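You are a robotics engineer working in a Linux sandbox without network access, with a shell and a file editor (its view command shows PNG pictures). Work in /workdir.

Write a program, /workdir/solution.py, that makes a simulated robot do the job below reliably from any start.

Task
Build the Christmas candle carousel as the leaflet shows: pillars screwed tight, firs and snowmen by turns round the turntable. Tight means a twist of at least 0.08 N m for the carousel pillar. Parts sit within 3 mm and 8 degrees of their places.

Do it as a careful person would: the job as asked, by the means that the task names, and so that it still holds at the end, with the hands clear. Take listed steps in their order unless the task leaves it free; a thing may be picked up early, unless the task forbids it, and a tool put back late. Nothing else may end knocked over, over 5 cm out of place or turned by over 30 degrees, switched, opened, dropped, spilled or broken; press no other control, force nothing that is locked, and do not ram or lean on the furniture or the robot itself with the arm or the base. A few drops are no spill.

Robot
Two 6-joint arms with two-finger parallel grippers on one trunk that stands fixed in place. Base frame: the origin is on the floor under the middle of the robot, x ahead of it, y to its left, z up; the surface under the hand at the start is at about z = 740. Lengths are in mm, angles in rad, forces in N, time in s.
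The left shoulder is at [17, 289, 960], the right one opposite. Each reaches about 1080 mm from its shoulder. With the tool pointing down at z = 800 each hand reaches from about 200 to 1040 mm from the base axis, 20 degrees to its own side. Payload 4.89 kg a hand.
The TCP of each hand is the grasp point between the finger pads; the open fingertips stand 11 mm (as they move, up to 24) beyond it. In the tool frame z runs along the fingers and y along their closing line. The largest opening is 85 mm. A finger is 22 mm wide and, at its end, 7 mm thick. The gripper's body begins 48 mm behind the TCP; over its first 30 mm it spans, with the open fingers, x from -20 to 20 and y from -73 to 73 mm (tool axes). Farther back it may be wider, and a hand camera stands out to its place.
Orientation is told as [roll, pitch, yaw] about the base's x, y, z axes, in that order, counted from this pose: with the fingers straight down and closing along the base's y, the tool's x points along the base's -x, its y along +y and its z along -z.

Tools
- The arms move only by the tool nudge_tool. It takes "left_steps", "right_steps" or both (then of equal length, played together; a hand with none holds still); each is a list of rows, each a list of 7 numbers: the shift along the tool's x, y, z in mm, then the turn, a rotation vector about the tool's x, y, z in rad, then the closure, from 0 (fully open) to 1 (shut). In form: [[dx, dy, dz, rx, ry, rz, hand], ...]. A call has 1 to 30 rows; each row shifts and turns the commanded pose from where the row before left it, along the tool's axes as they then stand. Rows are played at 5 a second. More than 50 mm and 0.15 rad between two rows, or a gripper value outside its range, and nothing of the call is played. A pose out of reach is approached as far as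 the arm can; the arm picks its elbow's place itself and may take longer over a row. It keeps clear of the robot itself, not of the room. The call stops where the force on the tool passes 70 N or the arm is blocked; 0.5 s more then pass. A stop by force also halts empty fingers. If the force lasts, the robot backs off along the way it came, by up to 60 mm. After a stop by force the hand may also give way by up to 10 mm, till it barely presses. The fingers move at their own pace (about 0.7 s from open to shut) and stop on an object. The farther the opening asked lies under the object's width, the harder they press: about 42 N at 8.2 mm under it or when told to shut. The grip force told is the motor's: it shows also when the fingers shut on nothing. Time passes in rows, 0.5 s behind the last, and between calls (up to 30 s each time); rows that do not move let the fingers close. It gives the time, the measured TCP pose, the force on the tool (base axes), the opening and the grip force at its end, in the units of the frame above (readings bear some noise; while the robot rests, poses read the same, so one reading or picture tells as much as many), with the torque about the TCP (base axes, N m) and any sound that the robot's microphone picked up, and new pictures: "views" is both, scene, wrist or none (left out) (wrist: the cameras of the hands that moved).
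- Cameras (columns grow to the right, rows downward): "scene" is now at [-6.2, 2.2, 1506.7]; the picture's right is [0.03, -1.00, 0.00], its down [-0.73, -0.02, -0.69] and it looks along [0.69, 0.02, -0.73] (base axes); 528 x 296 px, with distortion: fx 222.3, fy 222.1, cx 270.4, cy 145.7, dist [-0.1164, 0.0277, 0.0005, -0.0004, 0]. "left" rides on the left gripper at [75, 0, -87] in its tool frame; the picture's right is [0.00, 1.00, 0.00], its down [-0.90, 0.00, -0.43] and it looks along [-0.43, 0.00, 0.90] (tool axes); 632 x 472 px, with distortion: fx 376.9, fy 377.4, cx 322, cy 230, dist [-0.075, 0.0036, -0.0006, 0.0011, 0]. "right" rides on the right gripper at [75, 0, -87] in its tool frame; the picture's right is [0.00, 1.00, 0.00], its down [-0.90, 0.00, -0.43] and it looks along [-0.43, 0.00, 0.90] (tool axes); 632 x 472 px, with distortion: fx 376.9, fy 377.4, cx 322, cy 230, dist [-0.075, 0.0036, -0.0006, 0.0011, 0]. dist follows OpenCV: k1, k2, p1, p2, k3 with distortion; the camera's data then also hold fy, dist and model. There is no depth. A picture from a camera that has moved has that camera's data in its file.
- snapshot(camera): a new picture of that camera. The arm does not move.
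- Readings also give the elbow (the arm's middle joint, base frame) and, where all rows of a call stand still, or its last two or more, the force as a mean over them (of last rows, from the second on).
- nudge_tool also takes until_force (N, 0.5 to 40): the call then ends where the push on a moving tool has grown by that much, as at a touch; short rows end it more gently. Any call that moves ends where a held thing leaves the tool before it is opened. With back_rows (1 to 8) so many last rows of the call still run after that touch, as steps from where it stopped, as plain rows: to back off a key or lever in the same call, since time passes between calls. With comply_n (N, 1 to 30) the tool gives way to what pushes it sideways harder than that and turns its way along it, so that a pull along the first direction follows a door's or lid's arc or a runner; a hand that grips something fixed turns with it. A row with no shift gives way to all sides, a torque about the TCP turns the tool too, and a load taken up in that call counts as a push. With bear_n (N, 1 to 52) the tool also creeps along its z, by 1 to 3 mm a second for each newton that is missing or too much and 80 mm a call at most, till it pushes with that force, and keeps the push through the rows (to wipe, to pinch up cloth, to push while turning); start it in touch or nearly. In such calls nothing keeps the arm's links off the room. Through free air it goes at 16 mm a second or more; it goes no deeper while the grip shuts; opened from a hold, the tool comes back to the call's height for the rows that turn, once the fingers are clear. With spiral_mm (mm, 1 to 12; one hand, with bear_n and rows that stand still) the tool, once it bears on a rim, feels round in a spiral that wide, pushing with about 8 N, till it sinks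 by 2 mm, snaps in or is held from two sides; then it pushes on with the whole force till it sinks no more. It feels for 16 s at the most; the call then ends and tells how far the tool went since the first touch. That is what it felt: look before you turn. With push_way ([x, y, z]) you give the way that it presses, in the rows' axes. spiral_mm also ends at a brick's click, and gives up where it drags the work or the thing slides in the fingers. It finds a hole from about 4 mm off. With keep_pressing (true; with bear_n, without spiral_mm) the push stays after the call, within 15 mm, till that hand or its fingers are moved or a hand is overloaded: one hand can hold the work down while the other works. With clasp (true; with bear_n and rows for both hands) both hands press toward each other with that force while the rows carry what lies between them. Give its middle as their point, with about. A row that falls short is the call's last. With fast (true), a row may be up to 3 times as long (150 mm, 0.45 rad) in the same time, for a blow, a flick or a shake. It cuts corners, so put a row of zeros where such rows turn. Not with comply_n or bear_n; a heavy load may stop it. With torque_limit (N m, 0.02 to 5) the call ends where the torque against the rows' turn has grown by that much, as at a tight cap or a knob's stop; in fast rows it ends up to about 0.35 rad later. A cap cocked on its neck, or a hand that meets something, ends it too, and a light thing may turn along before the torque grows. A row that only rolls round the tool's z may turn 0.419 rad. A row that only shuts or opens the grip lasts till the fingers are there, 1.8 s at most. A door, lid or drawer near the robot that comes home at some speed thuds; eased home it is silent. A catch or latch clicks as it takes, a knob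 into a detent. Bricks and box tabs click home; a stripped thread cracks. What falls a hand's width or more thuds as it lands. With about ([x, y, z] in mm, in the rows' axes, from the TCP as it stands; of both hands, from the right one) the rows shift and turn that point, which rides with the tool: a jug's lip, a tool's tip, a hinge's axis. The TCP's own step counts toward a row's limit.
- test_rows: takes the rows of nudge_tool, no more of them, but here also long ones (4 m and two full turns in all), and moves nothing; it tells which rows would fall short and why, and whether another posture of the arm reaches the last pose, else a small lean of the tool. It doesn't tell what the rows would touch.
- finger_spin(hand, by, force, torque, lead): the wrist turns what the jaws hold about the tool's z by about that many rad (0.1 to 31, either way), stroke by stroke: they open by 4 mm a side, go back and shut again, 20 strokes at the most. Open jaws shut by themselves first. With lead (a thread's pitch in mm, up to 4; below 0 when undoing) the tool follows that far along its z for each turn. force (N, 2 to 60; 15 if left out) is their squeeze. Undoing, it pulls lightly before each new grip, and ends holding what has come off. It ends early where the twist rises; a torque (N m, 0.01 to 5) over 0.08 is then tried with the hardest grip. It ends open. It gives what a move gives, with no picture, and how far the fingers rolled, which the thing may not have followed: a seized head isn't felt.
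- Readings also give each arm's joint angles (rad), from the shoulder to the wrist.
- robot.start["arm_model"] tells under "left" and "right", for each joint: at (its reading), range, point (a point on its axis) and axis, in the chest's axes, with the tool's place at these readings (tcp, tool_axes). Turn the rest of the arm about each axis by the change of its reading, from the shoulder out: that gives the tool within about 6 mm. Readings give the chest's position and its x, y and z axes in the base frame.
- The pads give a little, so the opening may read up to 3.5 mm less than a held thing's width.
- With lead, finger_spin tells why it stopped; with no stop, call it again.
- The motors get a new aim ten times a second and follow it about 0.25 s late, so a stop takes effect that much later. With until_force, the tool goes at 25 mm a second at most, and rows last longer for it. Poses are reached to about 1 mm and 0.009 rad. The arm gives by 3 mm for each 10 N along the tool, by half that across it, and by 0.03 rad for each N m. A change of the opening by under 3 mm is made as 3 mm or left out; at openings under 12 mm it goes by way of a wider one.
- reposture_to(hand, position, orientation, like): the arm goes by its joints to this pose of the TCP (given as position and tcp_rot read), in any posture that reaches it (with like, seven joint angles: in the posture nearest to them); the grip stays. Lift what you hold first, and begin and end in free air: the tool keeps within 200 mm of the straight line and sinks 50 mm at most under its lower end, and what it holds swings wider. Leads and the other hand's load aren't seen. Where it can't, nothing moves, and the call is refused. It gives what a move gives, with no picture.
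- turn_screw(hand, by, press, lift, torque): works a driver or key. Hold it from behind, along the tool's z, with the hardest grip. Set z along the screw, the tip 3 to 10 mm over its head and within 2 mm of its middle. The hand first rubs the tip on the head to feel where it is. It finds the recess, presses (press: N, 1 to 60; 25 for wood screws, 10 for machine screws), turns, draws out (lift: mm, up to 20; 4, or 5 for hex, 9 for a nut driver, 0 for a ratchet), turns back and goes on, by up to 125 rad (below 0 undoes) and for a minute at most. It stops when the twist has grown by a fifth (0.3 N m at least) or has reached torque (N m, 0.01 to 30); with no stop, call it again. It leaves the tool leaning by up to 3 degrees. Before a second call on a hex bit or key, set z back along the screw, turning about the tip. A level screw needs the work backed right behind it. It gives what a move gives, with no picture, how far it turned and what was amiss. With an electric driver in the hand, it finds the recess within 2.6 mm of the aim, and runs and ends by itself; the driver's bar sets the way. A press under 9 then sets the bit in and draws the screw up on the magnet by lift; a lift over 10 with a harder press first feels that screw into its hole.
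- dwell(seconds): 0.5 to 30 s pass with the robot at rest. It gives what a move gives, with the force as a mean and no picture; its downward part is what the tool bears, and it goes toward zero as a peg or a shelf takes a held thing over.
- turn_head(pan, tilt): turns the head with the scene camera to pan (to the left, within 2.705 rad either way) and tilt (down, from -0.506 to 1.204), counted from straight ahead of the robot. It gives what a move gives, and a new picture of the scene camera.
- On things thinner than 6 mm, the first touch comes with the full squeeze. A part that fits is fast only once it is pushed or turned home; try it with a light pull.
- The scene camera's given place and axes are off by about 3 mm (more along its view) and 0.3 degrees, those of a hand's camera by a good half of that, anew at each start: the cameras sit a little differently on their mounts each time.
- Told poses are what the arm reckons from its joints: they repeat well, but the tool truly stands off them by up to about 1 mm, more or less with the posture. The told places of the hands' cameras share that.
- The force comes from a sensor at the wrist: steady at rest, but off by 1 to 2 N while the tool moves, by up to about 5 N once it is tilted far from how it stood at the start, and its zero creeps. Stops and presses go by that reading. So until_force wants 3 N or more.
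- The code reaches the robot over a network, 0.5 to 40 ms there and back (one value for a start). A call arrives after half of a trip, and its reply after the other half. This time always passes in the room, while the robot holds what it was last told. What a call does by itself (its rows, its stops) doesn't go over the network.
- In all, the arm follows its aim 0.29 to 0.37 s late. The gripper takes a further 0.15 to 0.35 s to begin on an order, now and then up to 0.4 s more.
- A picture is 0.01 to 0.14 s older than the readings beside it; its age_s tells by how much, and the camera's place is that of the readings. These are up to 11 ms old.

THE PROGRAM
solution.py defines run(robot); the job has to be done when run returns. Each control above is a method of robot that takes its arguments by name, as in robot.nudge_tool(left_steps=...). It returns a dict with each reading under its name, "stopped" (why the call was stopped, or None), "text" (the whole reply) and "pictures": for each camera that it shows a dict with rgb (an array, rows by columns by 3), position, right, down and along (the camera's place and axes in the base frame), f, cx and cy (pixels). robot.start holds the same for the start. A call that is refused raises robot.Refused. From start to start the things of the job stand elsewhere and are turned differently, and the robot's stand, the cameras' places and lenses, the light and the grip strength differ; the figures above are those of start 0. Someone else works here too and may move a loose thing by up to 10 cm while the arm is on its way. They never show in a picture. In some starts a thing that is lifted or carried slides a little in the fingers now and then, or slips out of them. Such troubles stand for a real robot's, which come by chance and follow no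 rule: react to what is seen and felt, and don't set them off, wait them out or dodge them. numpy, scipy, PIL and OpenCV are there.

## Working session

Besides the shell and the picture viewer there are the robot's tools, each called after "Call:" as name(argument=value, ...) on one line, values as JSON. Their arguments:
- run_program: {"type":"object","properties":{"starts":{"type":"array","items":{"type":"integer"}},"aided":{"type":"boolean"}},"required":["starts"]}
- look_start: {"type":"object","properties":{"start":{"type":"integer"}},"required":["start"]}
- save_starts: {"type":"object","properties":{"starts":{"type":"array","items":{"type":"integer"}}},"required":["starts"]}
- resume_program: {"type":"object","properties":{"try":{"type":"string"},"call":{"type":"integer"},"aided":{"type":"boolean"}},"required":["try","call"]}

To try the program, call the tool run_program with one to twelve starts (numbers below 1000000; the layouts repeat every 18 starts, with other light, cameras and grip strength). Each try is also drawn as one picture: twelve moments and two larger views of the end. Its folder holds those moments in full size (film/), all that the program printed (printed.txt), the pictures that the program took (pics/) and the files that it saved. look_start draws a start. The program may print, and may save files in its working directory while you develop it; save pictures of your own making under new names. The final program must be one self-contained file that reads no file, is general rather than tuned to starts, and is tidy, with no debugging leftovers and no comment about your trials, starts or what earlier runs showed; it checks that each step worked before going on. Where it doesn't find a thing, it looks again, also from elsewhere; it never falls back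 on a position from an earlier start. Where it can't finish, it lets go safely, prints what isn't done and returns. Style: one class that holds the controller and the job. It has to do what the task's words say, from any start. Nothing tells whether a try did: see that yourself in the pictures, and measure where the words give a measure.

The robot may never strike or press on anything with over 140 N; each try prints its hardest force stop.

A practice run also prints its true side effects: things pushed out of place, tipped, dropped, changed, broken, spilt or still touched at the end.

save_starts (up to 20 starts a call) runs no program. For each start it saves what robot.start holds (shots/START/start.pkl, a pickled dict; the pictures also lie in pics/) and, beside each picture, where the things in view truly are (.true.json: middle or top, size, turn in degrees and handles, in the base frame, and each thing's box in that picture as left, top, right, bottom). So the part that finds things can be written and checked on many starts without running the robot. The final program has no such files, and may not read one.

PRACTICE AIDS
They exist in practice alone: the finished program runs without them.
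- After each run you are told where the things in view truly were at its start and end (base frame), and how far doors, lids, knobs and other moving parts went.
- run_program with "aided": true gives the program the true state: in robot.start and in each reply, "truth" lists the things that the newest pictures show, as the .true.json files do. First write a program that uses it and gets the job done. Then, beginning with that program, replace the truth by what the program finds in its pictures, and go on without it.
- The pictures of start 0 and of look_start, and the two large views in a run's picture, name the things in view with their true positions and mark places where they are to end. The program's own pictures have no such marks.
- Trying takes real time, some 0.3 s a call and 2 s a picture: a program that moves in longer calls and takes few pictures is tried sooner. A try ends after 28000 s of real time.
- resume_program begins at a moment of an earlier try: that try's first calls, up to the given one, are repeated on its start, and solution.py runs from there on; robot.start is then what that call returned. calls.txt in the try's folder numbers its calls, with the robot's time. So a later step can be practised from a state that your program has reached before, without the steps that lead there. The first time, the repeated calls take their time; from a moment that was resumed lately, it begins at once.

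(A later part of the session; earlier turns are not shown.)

Call:
run_program(starts=[171,172,173,174,175,176,177,178,179,180])

```text
start 171: the program ran to its end; ended at 809 s after 408 calls; force stops 0; side effects: none; picture: runs/036_start171/film.png
truly, at the start (base frame, mm): carousel base middle [740.0, 14.0, 755.0], turned -93.0 degrees; finial middle [936.0, 141.0, 754.0], turned -159.0 degrees; finial middle [916.0, -10.0, 754.0], turned -81.0 degrees; carousel turntable middle [895.0, -190.0, 835.0], turned 52.0 degrees; wooden fir middle [869.0, -50.0, 768.0], turned 88.0 degrees; wooden snowman middle [674.0, -207.0, 767.0], turned -131.0 degrees; wooden fir middle [763.0, -230.0, 768.0], turned -96.0 degrees; wooden snowman middle [688.0, -298.0, 767.0], turned 120.0 degrees; carousel bridge middle [587.0, 51.0, 746.0], turned 89.0 degrees; fan wheel middle [623.0, 360.0, 760.0], turned -78.0 degrees; short candle middle [648.0, -140.0, 771.0], turned -146.0 degrees; short candle middle [702.0, -138.0, 771.0], turned -59.0 degrees; short candle middle [545.0, -198.0, 771.0], turned -70.0 degrees; short candle middle [784.0, -151.0, 771.0], turned 6.0 degrees; carousel pillar middle [814.0, 153.0, 814.0], turned -95.0 degrees; carousel pillar middle [747.0, 207.0, 814.0], turned -97.0 degrees
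truly, at the end (base frame, mm): carousel base middle [738.0, 17.0, 755.0], turned -96.0 degrees; finial middle [746.0, 83.0, 910.0], turned -21.0 degrees; carousel turntable middle [739.0, 17.0, 856.0], turned -6.0 degrees; wooden fir middle [771.0, 13.0, 794.0], turned -116.0 degrees; wooden snowman middle [735.0, -15.0, 793.0], turned -64.0 degrees; wooden fir middle [707.0, 20.0, 794.0], turned -104.0 degrees; wooden snowman middle [742.0, 49.0, 793.0], turned 27.0 degrees; carousel bridge middle [739.0, 17.0, 889.0], turned 84.0 degrees; fan wheel middle [739.0, 17.0, 951.0], turned -108.0 degrees; short candle middle [693.0, 73.0, 789.0], turned -123.0 degrees; short candle middle [784.0, -39.0, 789.0], turned 68.0 degrees; short candle middle [683.0, -28.0, 789.0], turned -56.0 degrees; short candle middle [794.0, 62.0, 789.0], turned 14.0 degrees; carousel pillar middle [745.0, 83.0, 833.0], turned -105.0 degrees; carousel pillar middle [732.0, -49.0, 833.0], turned -112.0 degrees; card holder middle [595.0, -230.0, 749.0], turned -90.0 degrees
The carousel is built.

start 172: the program ran to its end; ended at 963 s after 507 calls; force stops 0; side effects: none; picture: runs/036_start172/film.png
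truly, at the start (base frame, mm): carousel base middle [784.0, 34.0, 755.0], turned -2.0 degrees; finial middle [732.0, 225.0, 754.0], turned 135.0 degrees; finial middle [738.0, 275.0, 754.0], turned 6.0 degrees; carousel turntable middle [819.0, -237.0, 835.0], turned -40.0 degrees; wooden fir middle [651.0, -70.0, 768.0], turned -85.0 degrees; wooden snowman middle [719.0, -248.0, 767.0], turned 39.0 degrees; wooden fir middle [718.0, -149.0, 768.0], turned -84.0 degrees; wooden snowman middle [555.0, -335.0, 767.0], turned 122.0 degrees; carousel bridge middle [560.0, 133.0, 746.0], turned 36.0 degrees; fan wheel middle [557.0, 343.0, 760.0], turned 163.0 degrees; short candle middle [482.0, -58.0, 771.0], turned -165.0 degrees; short candle middle [586.0, -63.0, 771.0], turned -9.0 degrees; short candle middle [654.0, -217.0, 771.0], turned -119.0 degrees; short candle middle [481.0, -219.0, 771.0], turned 86.0 degrees; carousel pillar middle [790.0, 180.0, 814.0], turned -118.0 degrees; carousel pillar middle [801.0, 271.0, 814.0], turned -111.0 degrees
truly, at the end (base frame, mm): carousel base middle [786.0, 37.0, 755.0], turned -6.0 degrees; finial middle [852.0, 29.0, 910.0], turned 88.0 degrees; finial middle [721.0, 44.0, 910.0], turned -4.0 degrees; carousel turntable middle [787.0, 37.0, 856.0], turned -8.0 degrees; wooden fir middle [791.0, 69.0, 794.0], turned 152.0 degrees; wooden snowman middle [819.0, 32.0, 793.0], turned -160.0 degrees; wooden fir middle [782.0, 5.0, 794.0], turned -17.0 degrees; wooden snowman middle [755.0, 41.0, 793.0], turned 112.0 degrees; carousel bridge middle [786.0, 36.0, 889.0], turned -7.0 degrees; fan wheel middle [787.0, 37.0, 951.0], turned 140.0 degrees; short candle middle [741.0, 93.0, 789.0], turned 164.0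 degrees; short candle middle [843.0, 82.0, 789.0], turned -47.0 degrees; short candle middle [831.0, -20.0, 789.0], turned -37.0 degrees; short candle middle [730.0, -9.0, 789.0], turned 131.0 degrees; carousel pillar middle [852.0, 30.0, 833.0], turned -126.0 degrees; carousel pillar middle [721.0, 44.0, 833.0], turned -123.0 degrees
Setback: the fingers did not close on the bridge
The carousel is built.

start 173: the program ran to its end; ended at 906 s after 453 calls; force stops 0; side effects: none; picture: runs/036_start173/film.png
truly, at the start (base frame, mm): carousel base middle [813.0, -48.0, 755.0], turned 167.0 degrees; finial middle [900.0, 170.0, 754.0], turned -20.0 degrees; finial middle [917.0, 126.0, 754.0], turned 92.0 degrees; carousel turntable middle [863.0, -255.0, 835.0], turned 129.0 degrees; wooden fir middle [666.0, -240.0, 768.0], turned 86.0 degrees; wooden snowman middle [739.0, -297.0, 767.0], turned 33.0 degrees; wooden fir middle [756.0, -350.0, 768.0], turned -83.0 degrees; wooden snowman middle [669.0, -118.0, 767.0], turned -17.0 degrees; carousel bridge middle [578.0, -14.0, 746.0], turned 60.0 degrees; fan wheel middle [672.0, 228.0, 760.0], turned -151.0 degrees; short candle middle [615.0, -157.0, 771.0], turned 134.0 degrees; short candle middle [538.0, -252.0, 771.0], turned -99.0 degrees; short candle middle [653.0, -304.0, 771.0], turned -152.0 degrees; short candle middle [722.0, -437.0, 771.0], turned -121.0 degrees; carousel pillar middle [801.0, 91.0, 814.0], turned -87.0 degrees; carousel pillar middle [858.0, 106.0, 814.0], turned -71.0 degrees
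truly, at the end (base frame, mm): carousel base middle [815.0, -45.0, 755.0], turned 160.0 degrees; finial middle [753.0, -23.0, 910.0], turned -34.0 degrees; finial middle [877.0, -68.0, 910.0], turned 107.0 degrees; carousel turntable middle [815.0, -45.0, 856.0], turned 70.0 degrees; wooden fir middle [826.0, -15.0, 794.0], turned 0.0 degrees; wooden snowman middle [785.0, -34.0, 793.0], turned 7.0 degrees; wooden fir middle [804.0, -75.0, 794.0], turned -9.0 degrees; wooden snowman middle [845.0, -56.0, 793.0], turned 121.0 degrees; carousel bridge middle [815.0, -45.0, 889.0], turned -21.0 degrees; fan wheel middle [815.0, -45.0, 951.0], turned -166.0 degrees; short candle middle [881.0, -16.0, 789.0], turned 172.0 degrees; short candle middle [785.0, 20.0, 789.0], turned -137.0 degrees; short candle middle [845.0, -111.0, 789.0], turned -55.0 degrees; short candle middle [750.0, -76.0, 789.0], turned -61.0 degrees; carousel pillar middle [753.0, -22.0, 833.0], turned -99.0 degrees; carousel pillar middle [877.0, -68.0, 833.0], turned -85.0 degrees
The carousel is built.

start 174: the program ran to its end; ended at 773 s after 413 calls; force stops 0; side effects: none; picture: runs/036_start174/film.png
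truly, at the start (base frame, mm): carousel base middle [768.0, -32.0, 755.0], turned 96.0 degrees; finial middle [574.0, 67.0, 754.0], turned 55.0 degrees; finial middle [512.0, 97.0, 754.0], turned -166.0 degrees; carousel turntable middle [781.0, -241.0, 835.0], turned 138.0 degrees; wooden fir middle [624.0, -176.0, 768.0], turned -140.0 degrees; wooden snowman middle [667.0, -434.0, 767.0], turned -110.0 degrees; wooden fir middle [660.0, -322.0, 768.0], turned 168.0 degrees; wooden snowman middle [653.0, -275.0, 767.0], turned -47.0 degrees; carousel bridge middle [589.0, -55.0, 746.0], turned -123.0 degrees; fan wheel middle [657.0, 208.0, 760.0], turned -162.0 degrees; short candle middle [576.0, -168.0, 771.0], turned 89.0 degrees; short candle middle [557.0, -283.0, 775.0], turned -96.0 degrees; short candle middle [499.0, -202.0, 771.0], turned 161.0 degrees; short candle middle [524.0, -429.0, 771.0], turned -158.0 degrees; carousel pillar middle [810.0, 104.0, 814.0], turned -114.0 degrees; carousel pillar middle [866.0, 178.0, 814.0], turned -111.0 degrees
truly, at the end (base frame, mm): carousel base middle [767.0, -32.0, 755.0], turned 92.0 degrees; finial middle [765.0, 34.0, 910.0], turned -116.0 degrees; carousel turntable middle [767.0, -32.0, 856.0], turned 93.0 degrees; wooden fir middle [799.0, -31.0, 794.0], turned 54.0 degrees; wooden snowman middle [766.0, -1.0, 793.0], turned -176.0 degrees; wooden fir middle [735.0, -34.0, 794.0], turned 179.0 degrees; wooden snowman middle [769.0, -65.0, 793.0], turned 81.0 degrees; carousel bridge middle [767.0, -33.0, 889.0], turned -88.0 degrees; fan wheel middle [768.0, -32.0, 951.0], turned -177.0 degrees; short candle middle [820.0, -82.0, 789.0], turned 59.0 degrees; short candle middle [718.0,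 -85.0, 789.0], turned -66.0 degrees; short candle middle [817.0, 20.0, 789.0], turned 171.0 degrees; short candle middle [714.0, 17.0, 789.0], turned -151.0 degrees; carousel pillar middle [769.0, -98.0, 833.0], turned -132.0 degrees; carousel pillar middle [765.0, 34.0, 833.0], turned -129.0 degrees; card holder middle [555.0, -303.0, 749.0], turned -96.0 degrees
The carousel is built.

start 175: the program ran to its end; ended at 895 s after 439 calls; force stops 0; side effects: none; picture: runs/036_start175/film.png
truly, at the start (base frame, mm): carousel base middle [822.0, 53.0, 755.0], turned -5.0 degrees; finial middle [528.0, -16.0, 754.0], turned -15.0 degrees; finial middle [676.0, -38.0, 754.0], turned 48.0 degrees; carousel turntable middle [846.0, -209.0, 835.0], turned 77.0 degrees; wooden fir middle [597.0, -67.0, 768.0], turned -61.0 degrees; wooden snowman middle [786.0, -78.0, 767.0], turned 92.0 degrees; wooden fir middle [650.0, -243.0, 768.0], turned 180.0 degrees; wooden snowman middle [541.0, -281.0, 767.0], turned 163.0 degrees; carousel bridge middle [617.0, 86.0, 746.0], turned -132.0 degrees; fan wheel middle [641.0, 382.0, 760.0], turned 175.0 degrees; short candle middle [671.0, -165.0, 771.0], turned 87.0 degrees; short candle middle [734.0, -117.0, 771.0], turned 172.0 degrees; short candle middle [542.0, -195.0, 771.0], turned -150.0 degrees; short candle middle [684.0, -335.0, 771.0], turned 85.0 degrees; carousel pillar middle [758.0, 240.0, 814.0], turned -61.0 degrees; carousel pillar middle [875.0, 187.0, 814.0], turned -109.0 degrees
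truly, at the end (base frame, mm): carousel base middle [823.0, 55.0, 755.0], turned -8.0 degrees; finial middle [758.0, 65.0, 910.0], turned 8.0 degrees; finial middle [888.0, 45.0, 910.0], turned 71.0 degrees; carousel turntable middle [823.0, 55.0, 856.0], turned 82.0 degrees; wooden fir middle [828.0, 87.0, 794.0], turned 140.0 degrees; wooden snowman middle [855.0, 51.0, 793.0], turned -117.0 degrees; wooden fir middle [818.0, 24.0, 794.0], turned -113.0 degrees; wooden snowman middle [791.0, 60.0, 793.0], turned 145.0 degrees; carousel bridge middle [823.0, 55.0, 889.0], turned 172.0 degrees; fan wheel middle [823.0, 55.0, 951.0], turned 152.0 degrees; short candle middle [866.0, -3.0, 789.0], turned 170.0 degrees; short candle middle [881.0, 99.0, 789.0], turned 97.0 degrees; short candle middle [780.0, 113.0, 789.0], turned -172.0 degrees; short candle middle [765.0, 12.0, 789.0], turned 145.0 degrees; carousel pillar middle [758.0, 65.0, 833.0], turned -78.0 degrees; carousel pillar middle [888.0, 46.0, 833.0], turned -120.0 degrees
The carousel is built.

start 176: the program ran to its end; ended at 846 s after 430 calls; force stops 0; side effects: none; picture: runs/036_start176/film.png
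truly, at the start (base frame, mm): carousel base middle [771.0, -65.0, 755.0], turned -162.0 degrees; finial middle [540.0, 65.0, 754.0], turned 172.0 degrees; finial middle [788.0, 256.0, 754.0], turned -157.0 degrees; carousel turntable middle [851.0, -279.0, 835.0], turned -18.0 degrees; wooden fir middle [677.0, -218.0, 768.0], turned -53.0 degrees; wooden snowman middle [616.0, -423.0, 767.0], turned -96.0 degrees; wooden fir middle [757.0, -348.0, 768.0], turned -120.0 degrees; wooden snowman middle [768.0, -469.0, 767.0], turned 36.0 degrees; carousel bridge middle [606.0, 10.0, 746.0], turned -77.0 degrees; fan wheel middle [660.0, 221.0, 760.0], turned -109.0 degrees; short candle middle [622.0, -130.0, 771.0], turned 128.0 degrees; short candle middle [533.0, -233.0, 771.0], turned -59.0 degrees; short candle middle [555.0, -288.0, 771.0], turned -63.0 degrees; short candle middle [749.0, -257.0, 771.0], turned -61.0 degrees; carousel pillar middle [909.0, 99.0, 814.0], turned -86.0 degrees; carousel pillar middle [829.0, 85.0, 814.0], turned -93.0 degrees
truly, at the end (base frame, mm): carousel base middle [772.0, -62.0, 755.0], turned -166.0 degrees; finial middle [708.0, -78.0, 910.0], turned 150.0 degrees; finial middle [836.0, -46.0, 910.0], turned -142.0 degrees; carousel turntable middle [772.0, -62.0, 856.0], turned 14.0 degrees; wooden fir middle [764.0, -31.0, 794.0], turned -128.0 degrees; wooden snowman middle [803.0, -54.0, 793.0], turned 106.0 degrees; wooden fir middle [780.0, -93.0, 794.0], turned -16.0 degrees; wooden snowman middle [741.0, -70.0, 793.0], turned 60.0 degrees; carousel bridge middle [772.0, -62.0, 889.0], turned -166.0 degrees; fan wheel middle [771.0, -62.0, 951.0], turned -132.0 degrees; short candle middle [809.0, 0.0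, 789.0], turned 61.0 degrees; short candle middle [735.0, -125.0, 789.0], turned 23.0 degrees; short candle middle [709.0, -25.0, 789.0], turned -62.0 degrees; short candle middle [834.0, -99.0, 789.0], turned 51.0 degrees; carousel pillar middle [708.0, -79.0, 833.0], turned -102.0 degrees; carousel pillar middle [835.0, -46.0, 833.0], turned -104.0 degrees
The carousel is built.

start 177: the program ran to its end; ended at 903 s after 456 calls; force stops 0; side effects: none; picture: runs/036_start177/film.png
truly, at the start (base frame, mm): carousel base middle [828.0, -22.0, 755.0], turned 180.0 degrees; finial middle [634.0, 21.0, 754.0], turned -47.0 degrees; finial middle [943.0, 271.0, 754.0], turned -25.0 degrees; carousel turntable middle [867.0, -249.0, 835.0], turned -6.0 degrees; wooden fir middle [819.0, -156.0, 768.0], turned -122.0 degrees; wooden snowman middle [792.0, -432.0, 767.0], turned 174.0 degrees; wooden fir middle [763.0, -185.0, 768.0], turned -145.0 degrees; wooden snowman middle [770.0, -379.0, 767.0], turned -30.0 degrees; carousel bridge middle [747.0, 141.0, 746.0], turned 0.0 degrees; fan wheel middle [677.0, 271.0, 760.0], turned 19.0 degrees; short candle middle [749.0, -140.0, 771.0], turned 113.0 degrees; short candle middle [645.0, -210.0, 775.0], turned -90.0 degrees; short candle middle [635.0, -352.0, 771.0], turned 34.0 degrees; short candle middle [697.0, -335.0, 771.0], turned -128.0 degrees; carousel pillar middle [922.0, 148.0, 814.0], turned -121.0 degrees; carousel pillar middle [863.0, 262.0, 814.0], turned -91.0 degrees
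truly, at the end (base frame, mm): carousel base middle [832.0, -18.0, 755.0], turned 177.0 degrees; finial middle [897.0, -22.0, 910.0], turned -79.0 degrees; finial middle [766.0, -15.0, 910.0], turned -28.0 degrees; carousel turntable middle [832.0, -18.0, 856.0], turned -3.0 degrees; wooden fir middle [834.0, 14.0, 794.0], turned 132.0 degrees; wooden snowman middle [800.0, -16.0, 793.0], turned -177.0 degrees; wooden fir middle [830.0, -49.0, 794.0], turned -124.0 degrees; wooden snowman middle [864.0, -19.0, 793.0], turned 148.0 degrees; carousel bridge middle [832.0, -18.0, 889.0], turned -3.0 degrees; fan wheel middle [832.0, -18.0, 951.0], turned -4.0 degrees; short candle middle [885.0, 31.0, 789.0], turned 53.0 degrees; short candle middle [879.0, -72.0, 789.0], turned 0.0 degrees; short candle middle [778.0, -66.0, 789.0], turned 82.0 degrees; short candle middle [783.0, 36.0, 789.0], turned 172.0 degrees; carousel pillar middle [897.0, -22.0, 833.0], turned -138.0 degrees; carousel pillar middle [766.0, -14.0, 833.0], turned -115.0 degrees
The carousel is built.

start 178: the program ran to its end; ended at 961 s after 475 calls; force stops 0; side effects: none; picture: runs/036_start178/film.png
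truly, at the start (base frame, mm): carousel base middle [824.0, -50.0, 755.0], turned 174.0 degrees; finial middle [934.0, 140.0, 754.0], turned 104.0 degrees; finial middle [600.0, 21.0, 754.0], turned 30.0 degrees; carousel turntable middle [794.0, -233.0, 835.0], turned -42.0 degrees; wooden fir middle [584.0, -111.0, 768.0], turned -64.0 degrees; wooden snowman middle [743.0, -390.0, 767.0], turned -122.0 degrees; wooden fir middle [755.0, -341.0, 768.0], turned 103.0 degrees; wooden snowman middle [707.0, -337.0, 767.0], turned -119.0 degrees; carousel bridge middle [656.0, -92.0, 746.0], turned 88.0 degrees; fan wheel middle [714.0, 207.0, 760.0], turned -96.0 degrees; short candle middle [563.0, -201.0, 771.0], turned -147.0 degrees; short candle middle [595.0, -158.0, 771.0], turned 173.0 degrees; short candle middle [562.0, -278.0, 771.0], turned -9.0 degrees; short candle middle [637.0, -392.0, 771.0], turned -68.0 degrees; carousel pillar middle [876.0, 92.0, 814.0], turned -108.0 degrees; carousel pillar middle [839.0, 198.0, 814.0], turned -96.0 degrees
truly, at the end (base frame, mm): carousel base middle [823.0, -51.0, 755.0], turned 173.0 degrees; finial middle [888.0, -59.0, 910.0], turned 80.0 degrees; finial middle [757.0, -42.0, 910.0], turned 45.0 degrees; carousel turntable middle [822.0, -51.0, 856.0], turned -7.0 degrees; wooden fir middle [826.0, -19.0, 794.0], turned -143.0 degrees; wooden snowman middle [791.0, -47.0, 793.0], turned -169.0 degrees; wooden fir middle [818.0, -83.0, 794.0], turned -166.0 degrees; wooden snowman middle [855.0, -55.0, 793.0], turned 53.0 degrees; carousel bridge middle [822.0, -51.0, 889.0], turned -7.0 degrees; fan wheel middle [823.0, -51.0, 951.0], turned -118.0 degrees; short candle middle [867.0, -108.0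, 789.0], turned -64.0 degrees; short candle middle [879.0, -6.0, 789.0], turned 144.0 degrees; short candle middle [778.0, 6.0, 789.0], turned -77.0 degrees; short candle middle [766.0, -96.0, 789.0], turned -8.0 degrees; carousel pillar middle [888.0, -59.0, 833.0], turned -116.0 degrees; carousel pillar middle [757.0, -43.0, 833.0], turned -114.0 degrees
Setback: the fingers did not close on the finial
The carousel is built.

start 179: the program ran to its end; ended at 941 s after 464 calls; force stops 0; side effects: none; picture: runs/036_start179/film.png
truly, at the start (base frame, mm): carousel base middle [870.0, 59.0, 755.0], turned -97.0 degrees; finial middle [1024.0, -43.0, 754.0], turned -127.0 degrees; finial middle [728.0, 125.0, 754.0], turned -36.0 degrees; carousel turntable middle [915.0, -140.0, 835.0], turned -90.0 degrees; wooden fir middle [814.0, -98.0, 768.0], turned 126.0 degrees; wooden snowman middle [797.0, -224.0, 767.0], turned -118.0 degrees; wooden fir middle [890.0, -234.0, 768.0], turned 149.0 degrees; wooden snowman middle [1025.0, -122.0, 767.0], turned 79.0 degrees; carousel bridge middle [648.0, 55.0, 746.0], turned -80.0 degrees; fan wheel middle [749.0, 348.0, 760.0], turned 63.0 degrees; short candle middle [751.0, -70.0, 771.0], turned 51.0 degrees; short candle middle [664.0, -77.0, 771.0], turned 161.0 degrees; short candle middle [794.0, -268.0, 771.0], turned 108.0 degrees; short candle middle [746.0, -237.0, 771.0], turned 19.0 degrees; carousel pillar middle [835.0, 198.0, 814.0], turned -110.0 degrees; carousel pillar middle [962.0, 209.0, 814.0], turned -97.0 degrees
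truly, at the end (base frame, mm): carousel base middle [840.0, 58.0, 755.0], turned -107.0 degrees; finial middle [820.0, -5.0, 910.0], turned -74.0 degrees; finial middle [859.0, 121.0, 910.0], turned 54.0 degrees; carousel turntable middle [840.0, 58.0, 856.0], turned 163.0 degrees; wooden snowman middle [850.0, 88.0, 793.0], turned -111.0 degrees; wooden fir middle [810.0, 67.0, 794.0], turned 136.0 degrees; wooden snowman middle [830.0, 27.0, 793.0], turned 165.0 degrees; carousel bridge middle [839.0, 57.0, 889.0], turned -107.0 degrees; fan wheel middle [840.0, 58.0, 951.0], turned 40.0 degrees; short candle middle [904.0, 91.0, 789.0], turned 72.0 degrees; short candle middle [873.0, -6.0, 789.0], turned 161.0 degrees; short candle middle [776.0, 24.0, 789.0], turned 116.0 degrees; short candle middle [806.0, 121.0, 789.0], turned 34.0 degrees; carousel pillar middle [859.0, 121.0, 833.0], turned -120.0 degrees; carousel pillar middle [820.0, -5.0, 833.0], turned -116.0 degrees
The carousel is built.

start 180: the program ran to its end; ended at 800 s after 410 calls; force stops 0; side effects: none; picture: runs/036_start180/film.png
truly, at the start (base frame, mm): carousel base middle [713.0, -68.0, 755.0], turned -105.0 degrees; finial middle [849.0, 279.0, 754.0], turned -177.0 degrees; finial middle [870.0, -87.0, 754.0], turned 179.0 degrees; carousel turntable middle [820.0, -277.0, 835.0], turned 59.0 degrees; wooden fir middle [658.0, -225.0, 768.0], turned 178.0 degrees; wooden snowman middle [540.0, 68.0, 767.0], turned -154.0 degrees; wooden fir middle [639.0, -362.0, 768.0], turned -145.0 degrees; wooden snowman middle [665.0, -312.0, 767.0], turned -125.0 degrees; carousel bridge middle [560.0, -93.0, 746.0], turned -81.0 degrees; fan wheel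 middle [647.0, 215.0, 760.0], turned -32.0 degrees; short candle middle [612.0, -253.0, 771.0], turned 57.0 degrees; short candle middle [483.0, -312.0, 771.0], turned -29.0 degrees; short candle middle [545.0, -300.0, 775.0], turned -90.0 degrees; short candle middle [566.0, -406.0, 771.0], turned 83.0 degrees; carousel pillar middle [819.0, 122.0, 814.0], turned -89.0 degrees; carousel pillar middle [867.0, 177.0, 814.0], turned -54.0 degrees
truly, at the end (base frame, mm): carousel base middle [713.0, -72.0, 755.0], turned -107.0 degrees; finial middle [693.0, -136.0, 910.0], turned 77.0 degrees; finial middle [733.0, -9.0, 910.0], turned -120.0 degrees; carousel turntable middle [713.0, -72.0, 856.0], turned -17.0 degrees; wooden fir middle [744.0, -82.0, 794.0], turned -24.0 degrees; wooden snowman middle [722.0, -42.0, 793.0], turned 57.0 degrees; wooden fir middle [682.0, -63.0, 794.0], turned -153.0 degrees; wooden snowman middle [703.0, -103.0, 793.0], turned -98.0 degrees; carousel bridge middle [713.0, -73.0, 889.0], turned -108.0 degrees; fan wheel middle [713.0, -72.0, 951.0], turned -55.0 degrees; short candle middle [679.0, -9.0, 789.0], turned -22.0 degrees; short candle middle [746.0, -136.0, 789.0], turned 26.0 degrees; short candle middle [648.0, -106.0, 789.0], turned 106.0 degrees; carousel pillar middle [733.0, -9.0, 833.0], turned -99.0 degrees; carousel pillar middle [693.0, -135.0, 833.0], turned -77.0 degrees; card holder middle [545.0, -280.0, 749.0], turned -90.0 degrees
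The carousel is built.
```

```bash
cd /workdir && cmp solution.py dev/final_v1.py && echo same && wc -l solution.py && grep -nE "open\(|truth|imwrite|pickle|np\.load|np\.save" solution.py; for s in 171 174 179 180; do echo "== $s"; cat runs/036_start$s/printed.txt | tail -5; ls runs/036_start$s; ls runs/036_start$s/pics | tail -12; ls runs/036_start$s/film | tail -4; done
```

```text
same
1773 solution.py
== 171
The carousel is built.
calls.txt
film
film.png
pics
printed.txt
solution.py
439_left.json
439_left.png
441_left.json
441_left.png
446_left.json
446_left.png
450_left.json
450_left.png
452_left.json
452_left.png
454_left.json
454_left.png
08_435s.png
09_540s.png
10_750s.png
11_809s.png
== 174
The carousel is built.
calls.txt
film
film.png
pics
printed.txt
solution.py
444_right.json
444_right.png
446_right.json
446_right.png
451_right.json
451_right.png
454_right.json
454_right.png
456_right.json
456_right.png
458_right.json
458_right.png
08_382s.png
09_478s.png
10_662s.png
11_773s.png
== 179
The carousel is built.
calls.txt
film
film.png
pics
printed.txt
solution.py
497_left.json
497_left.png
499_left.json
499_left.png
506_left.json
506_left.png
509_left.json
509_left.png
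511_left.json
511_left.png
513_left.json
513_left.png
08_534s.png
09_741s.png
10_823s.png
11_941s.png
== 180
The carousel is built.
calls.txt
film
film.png
pics
printed.txt
solution.py
440_left.json
440_left.png
443_left.json
443_left.png
448_left.json
448_left.png
452_right.json
452_right.png
454_right.json
454_right.png
456_right.json
456_right.png
08_404s.png
09_515s.png
10_724s.png
11_800s.png
```

```bash
cd /workdir && python3 - <<'E'
import glob
from PIL import Image, ImageDraw
for name, ss in (("a",(171,174)),("b",(179,180))):
    W=Image.new("RGB",(632*3,472*2))
    for r,s in enumerate(ss):
        ps=sorted(glob.glob(f"runs/036_start{s}/pics/*.png"))[-3:]
        for c,p in enumerate(ps):
            im=Image.open(p).convert("RGB")
            ImageDraw.Draw(im).text((5,5),f"{s} {p.split('/')[-1]}",fill=(255,0,0))
            W.paste(im,(632*c,472*r))
    W.save(f"/tmp/last_{name}.png")
E
```

```text
(no output)
```

View /tmp/last_a.png

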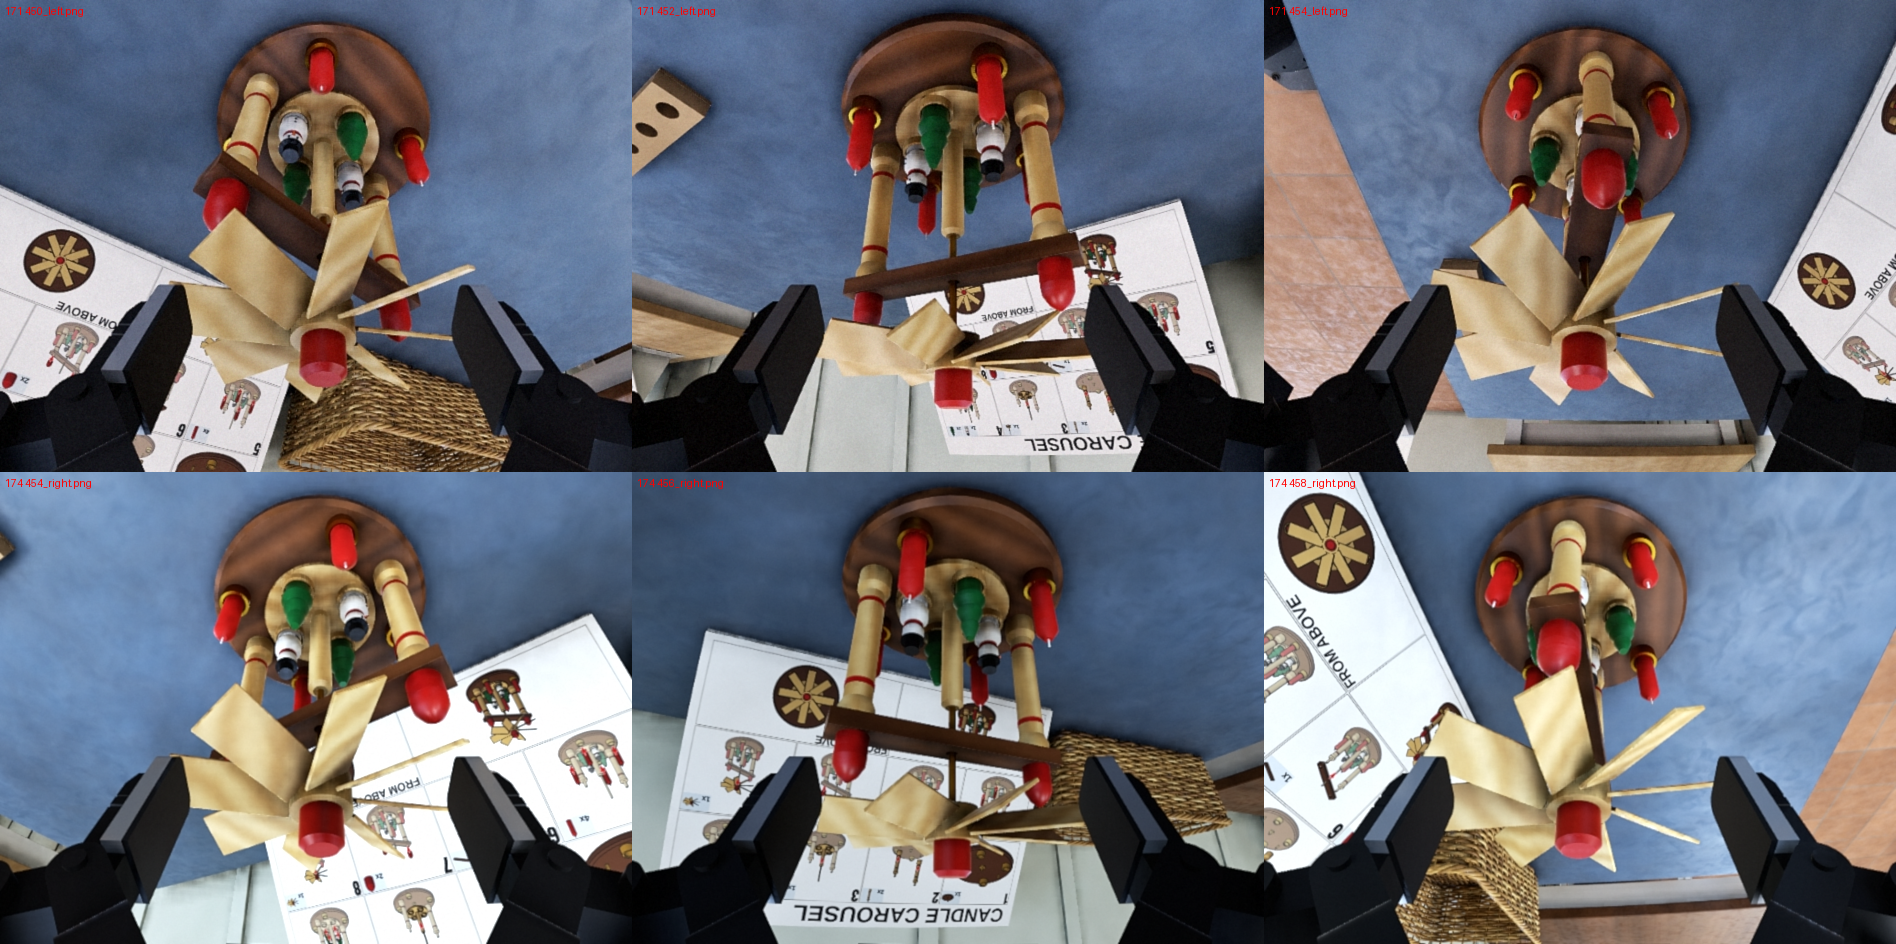

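View /tmp/last_b.png

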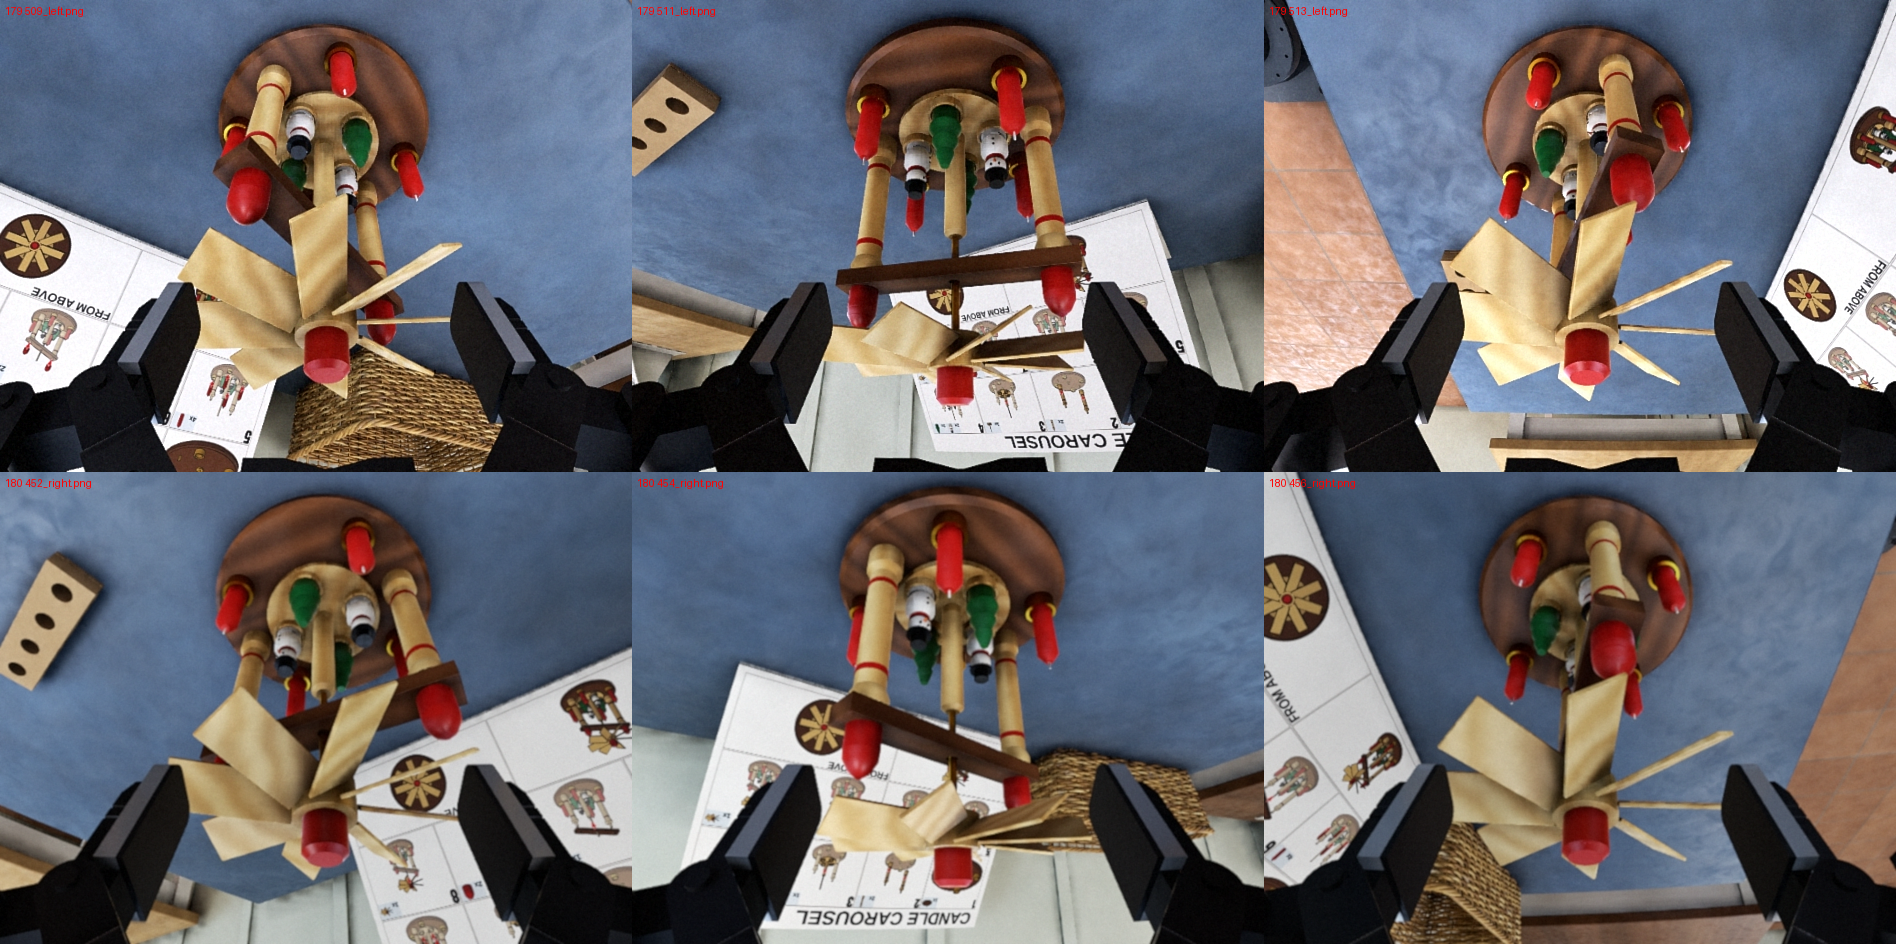

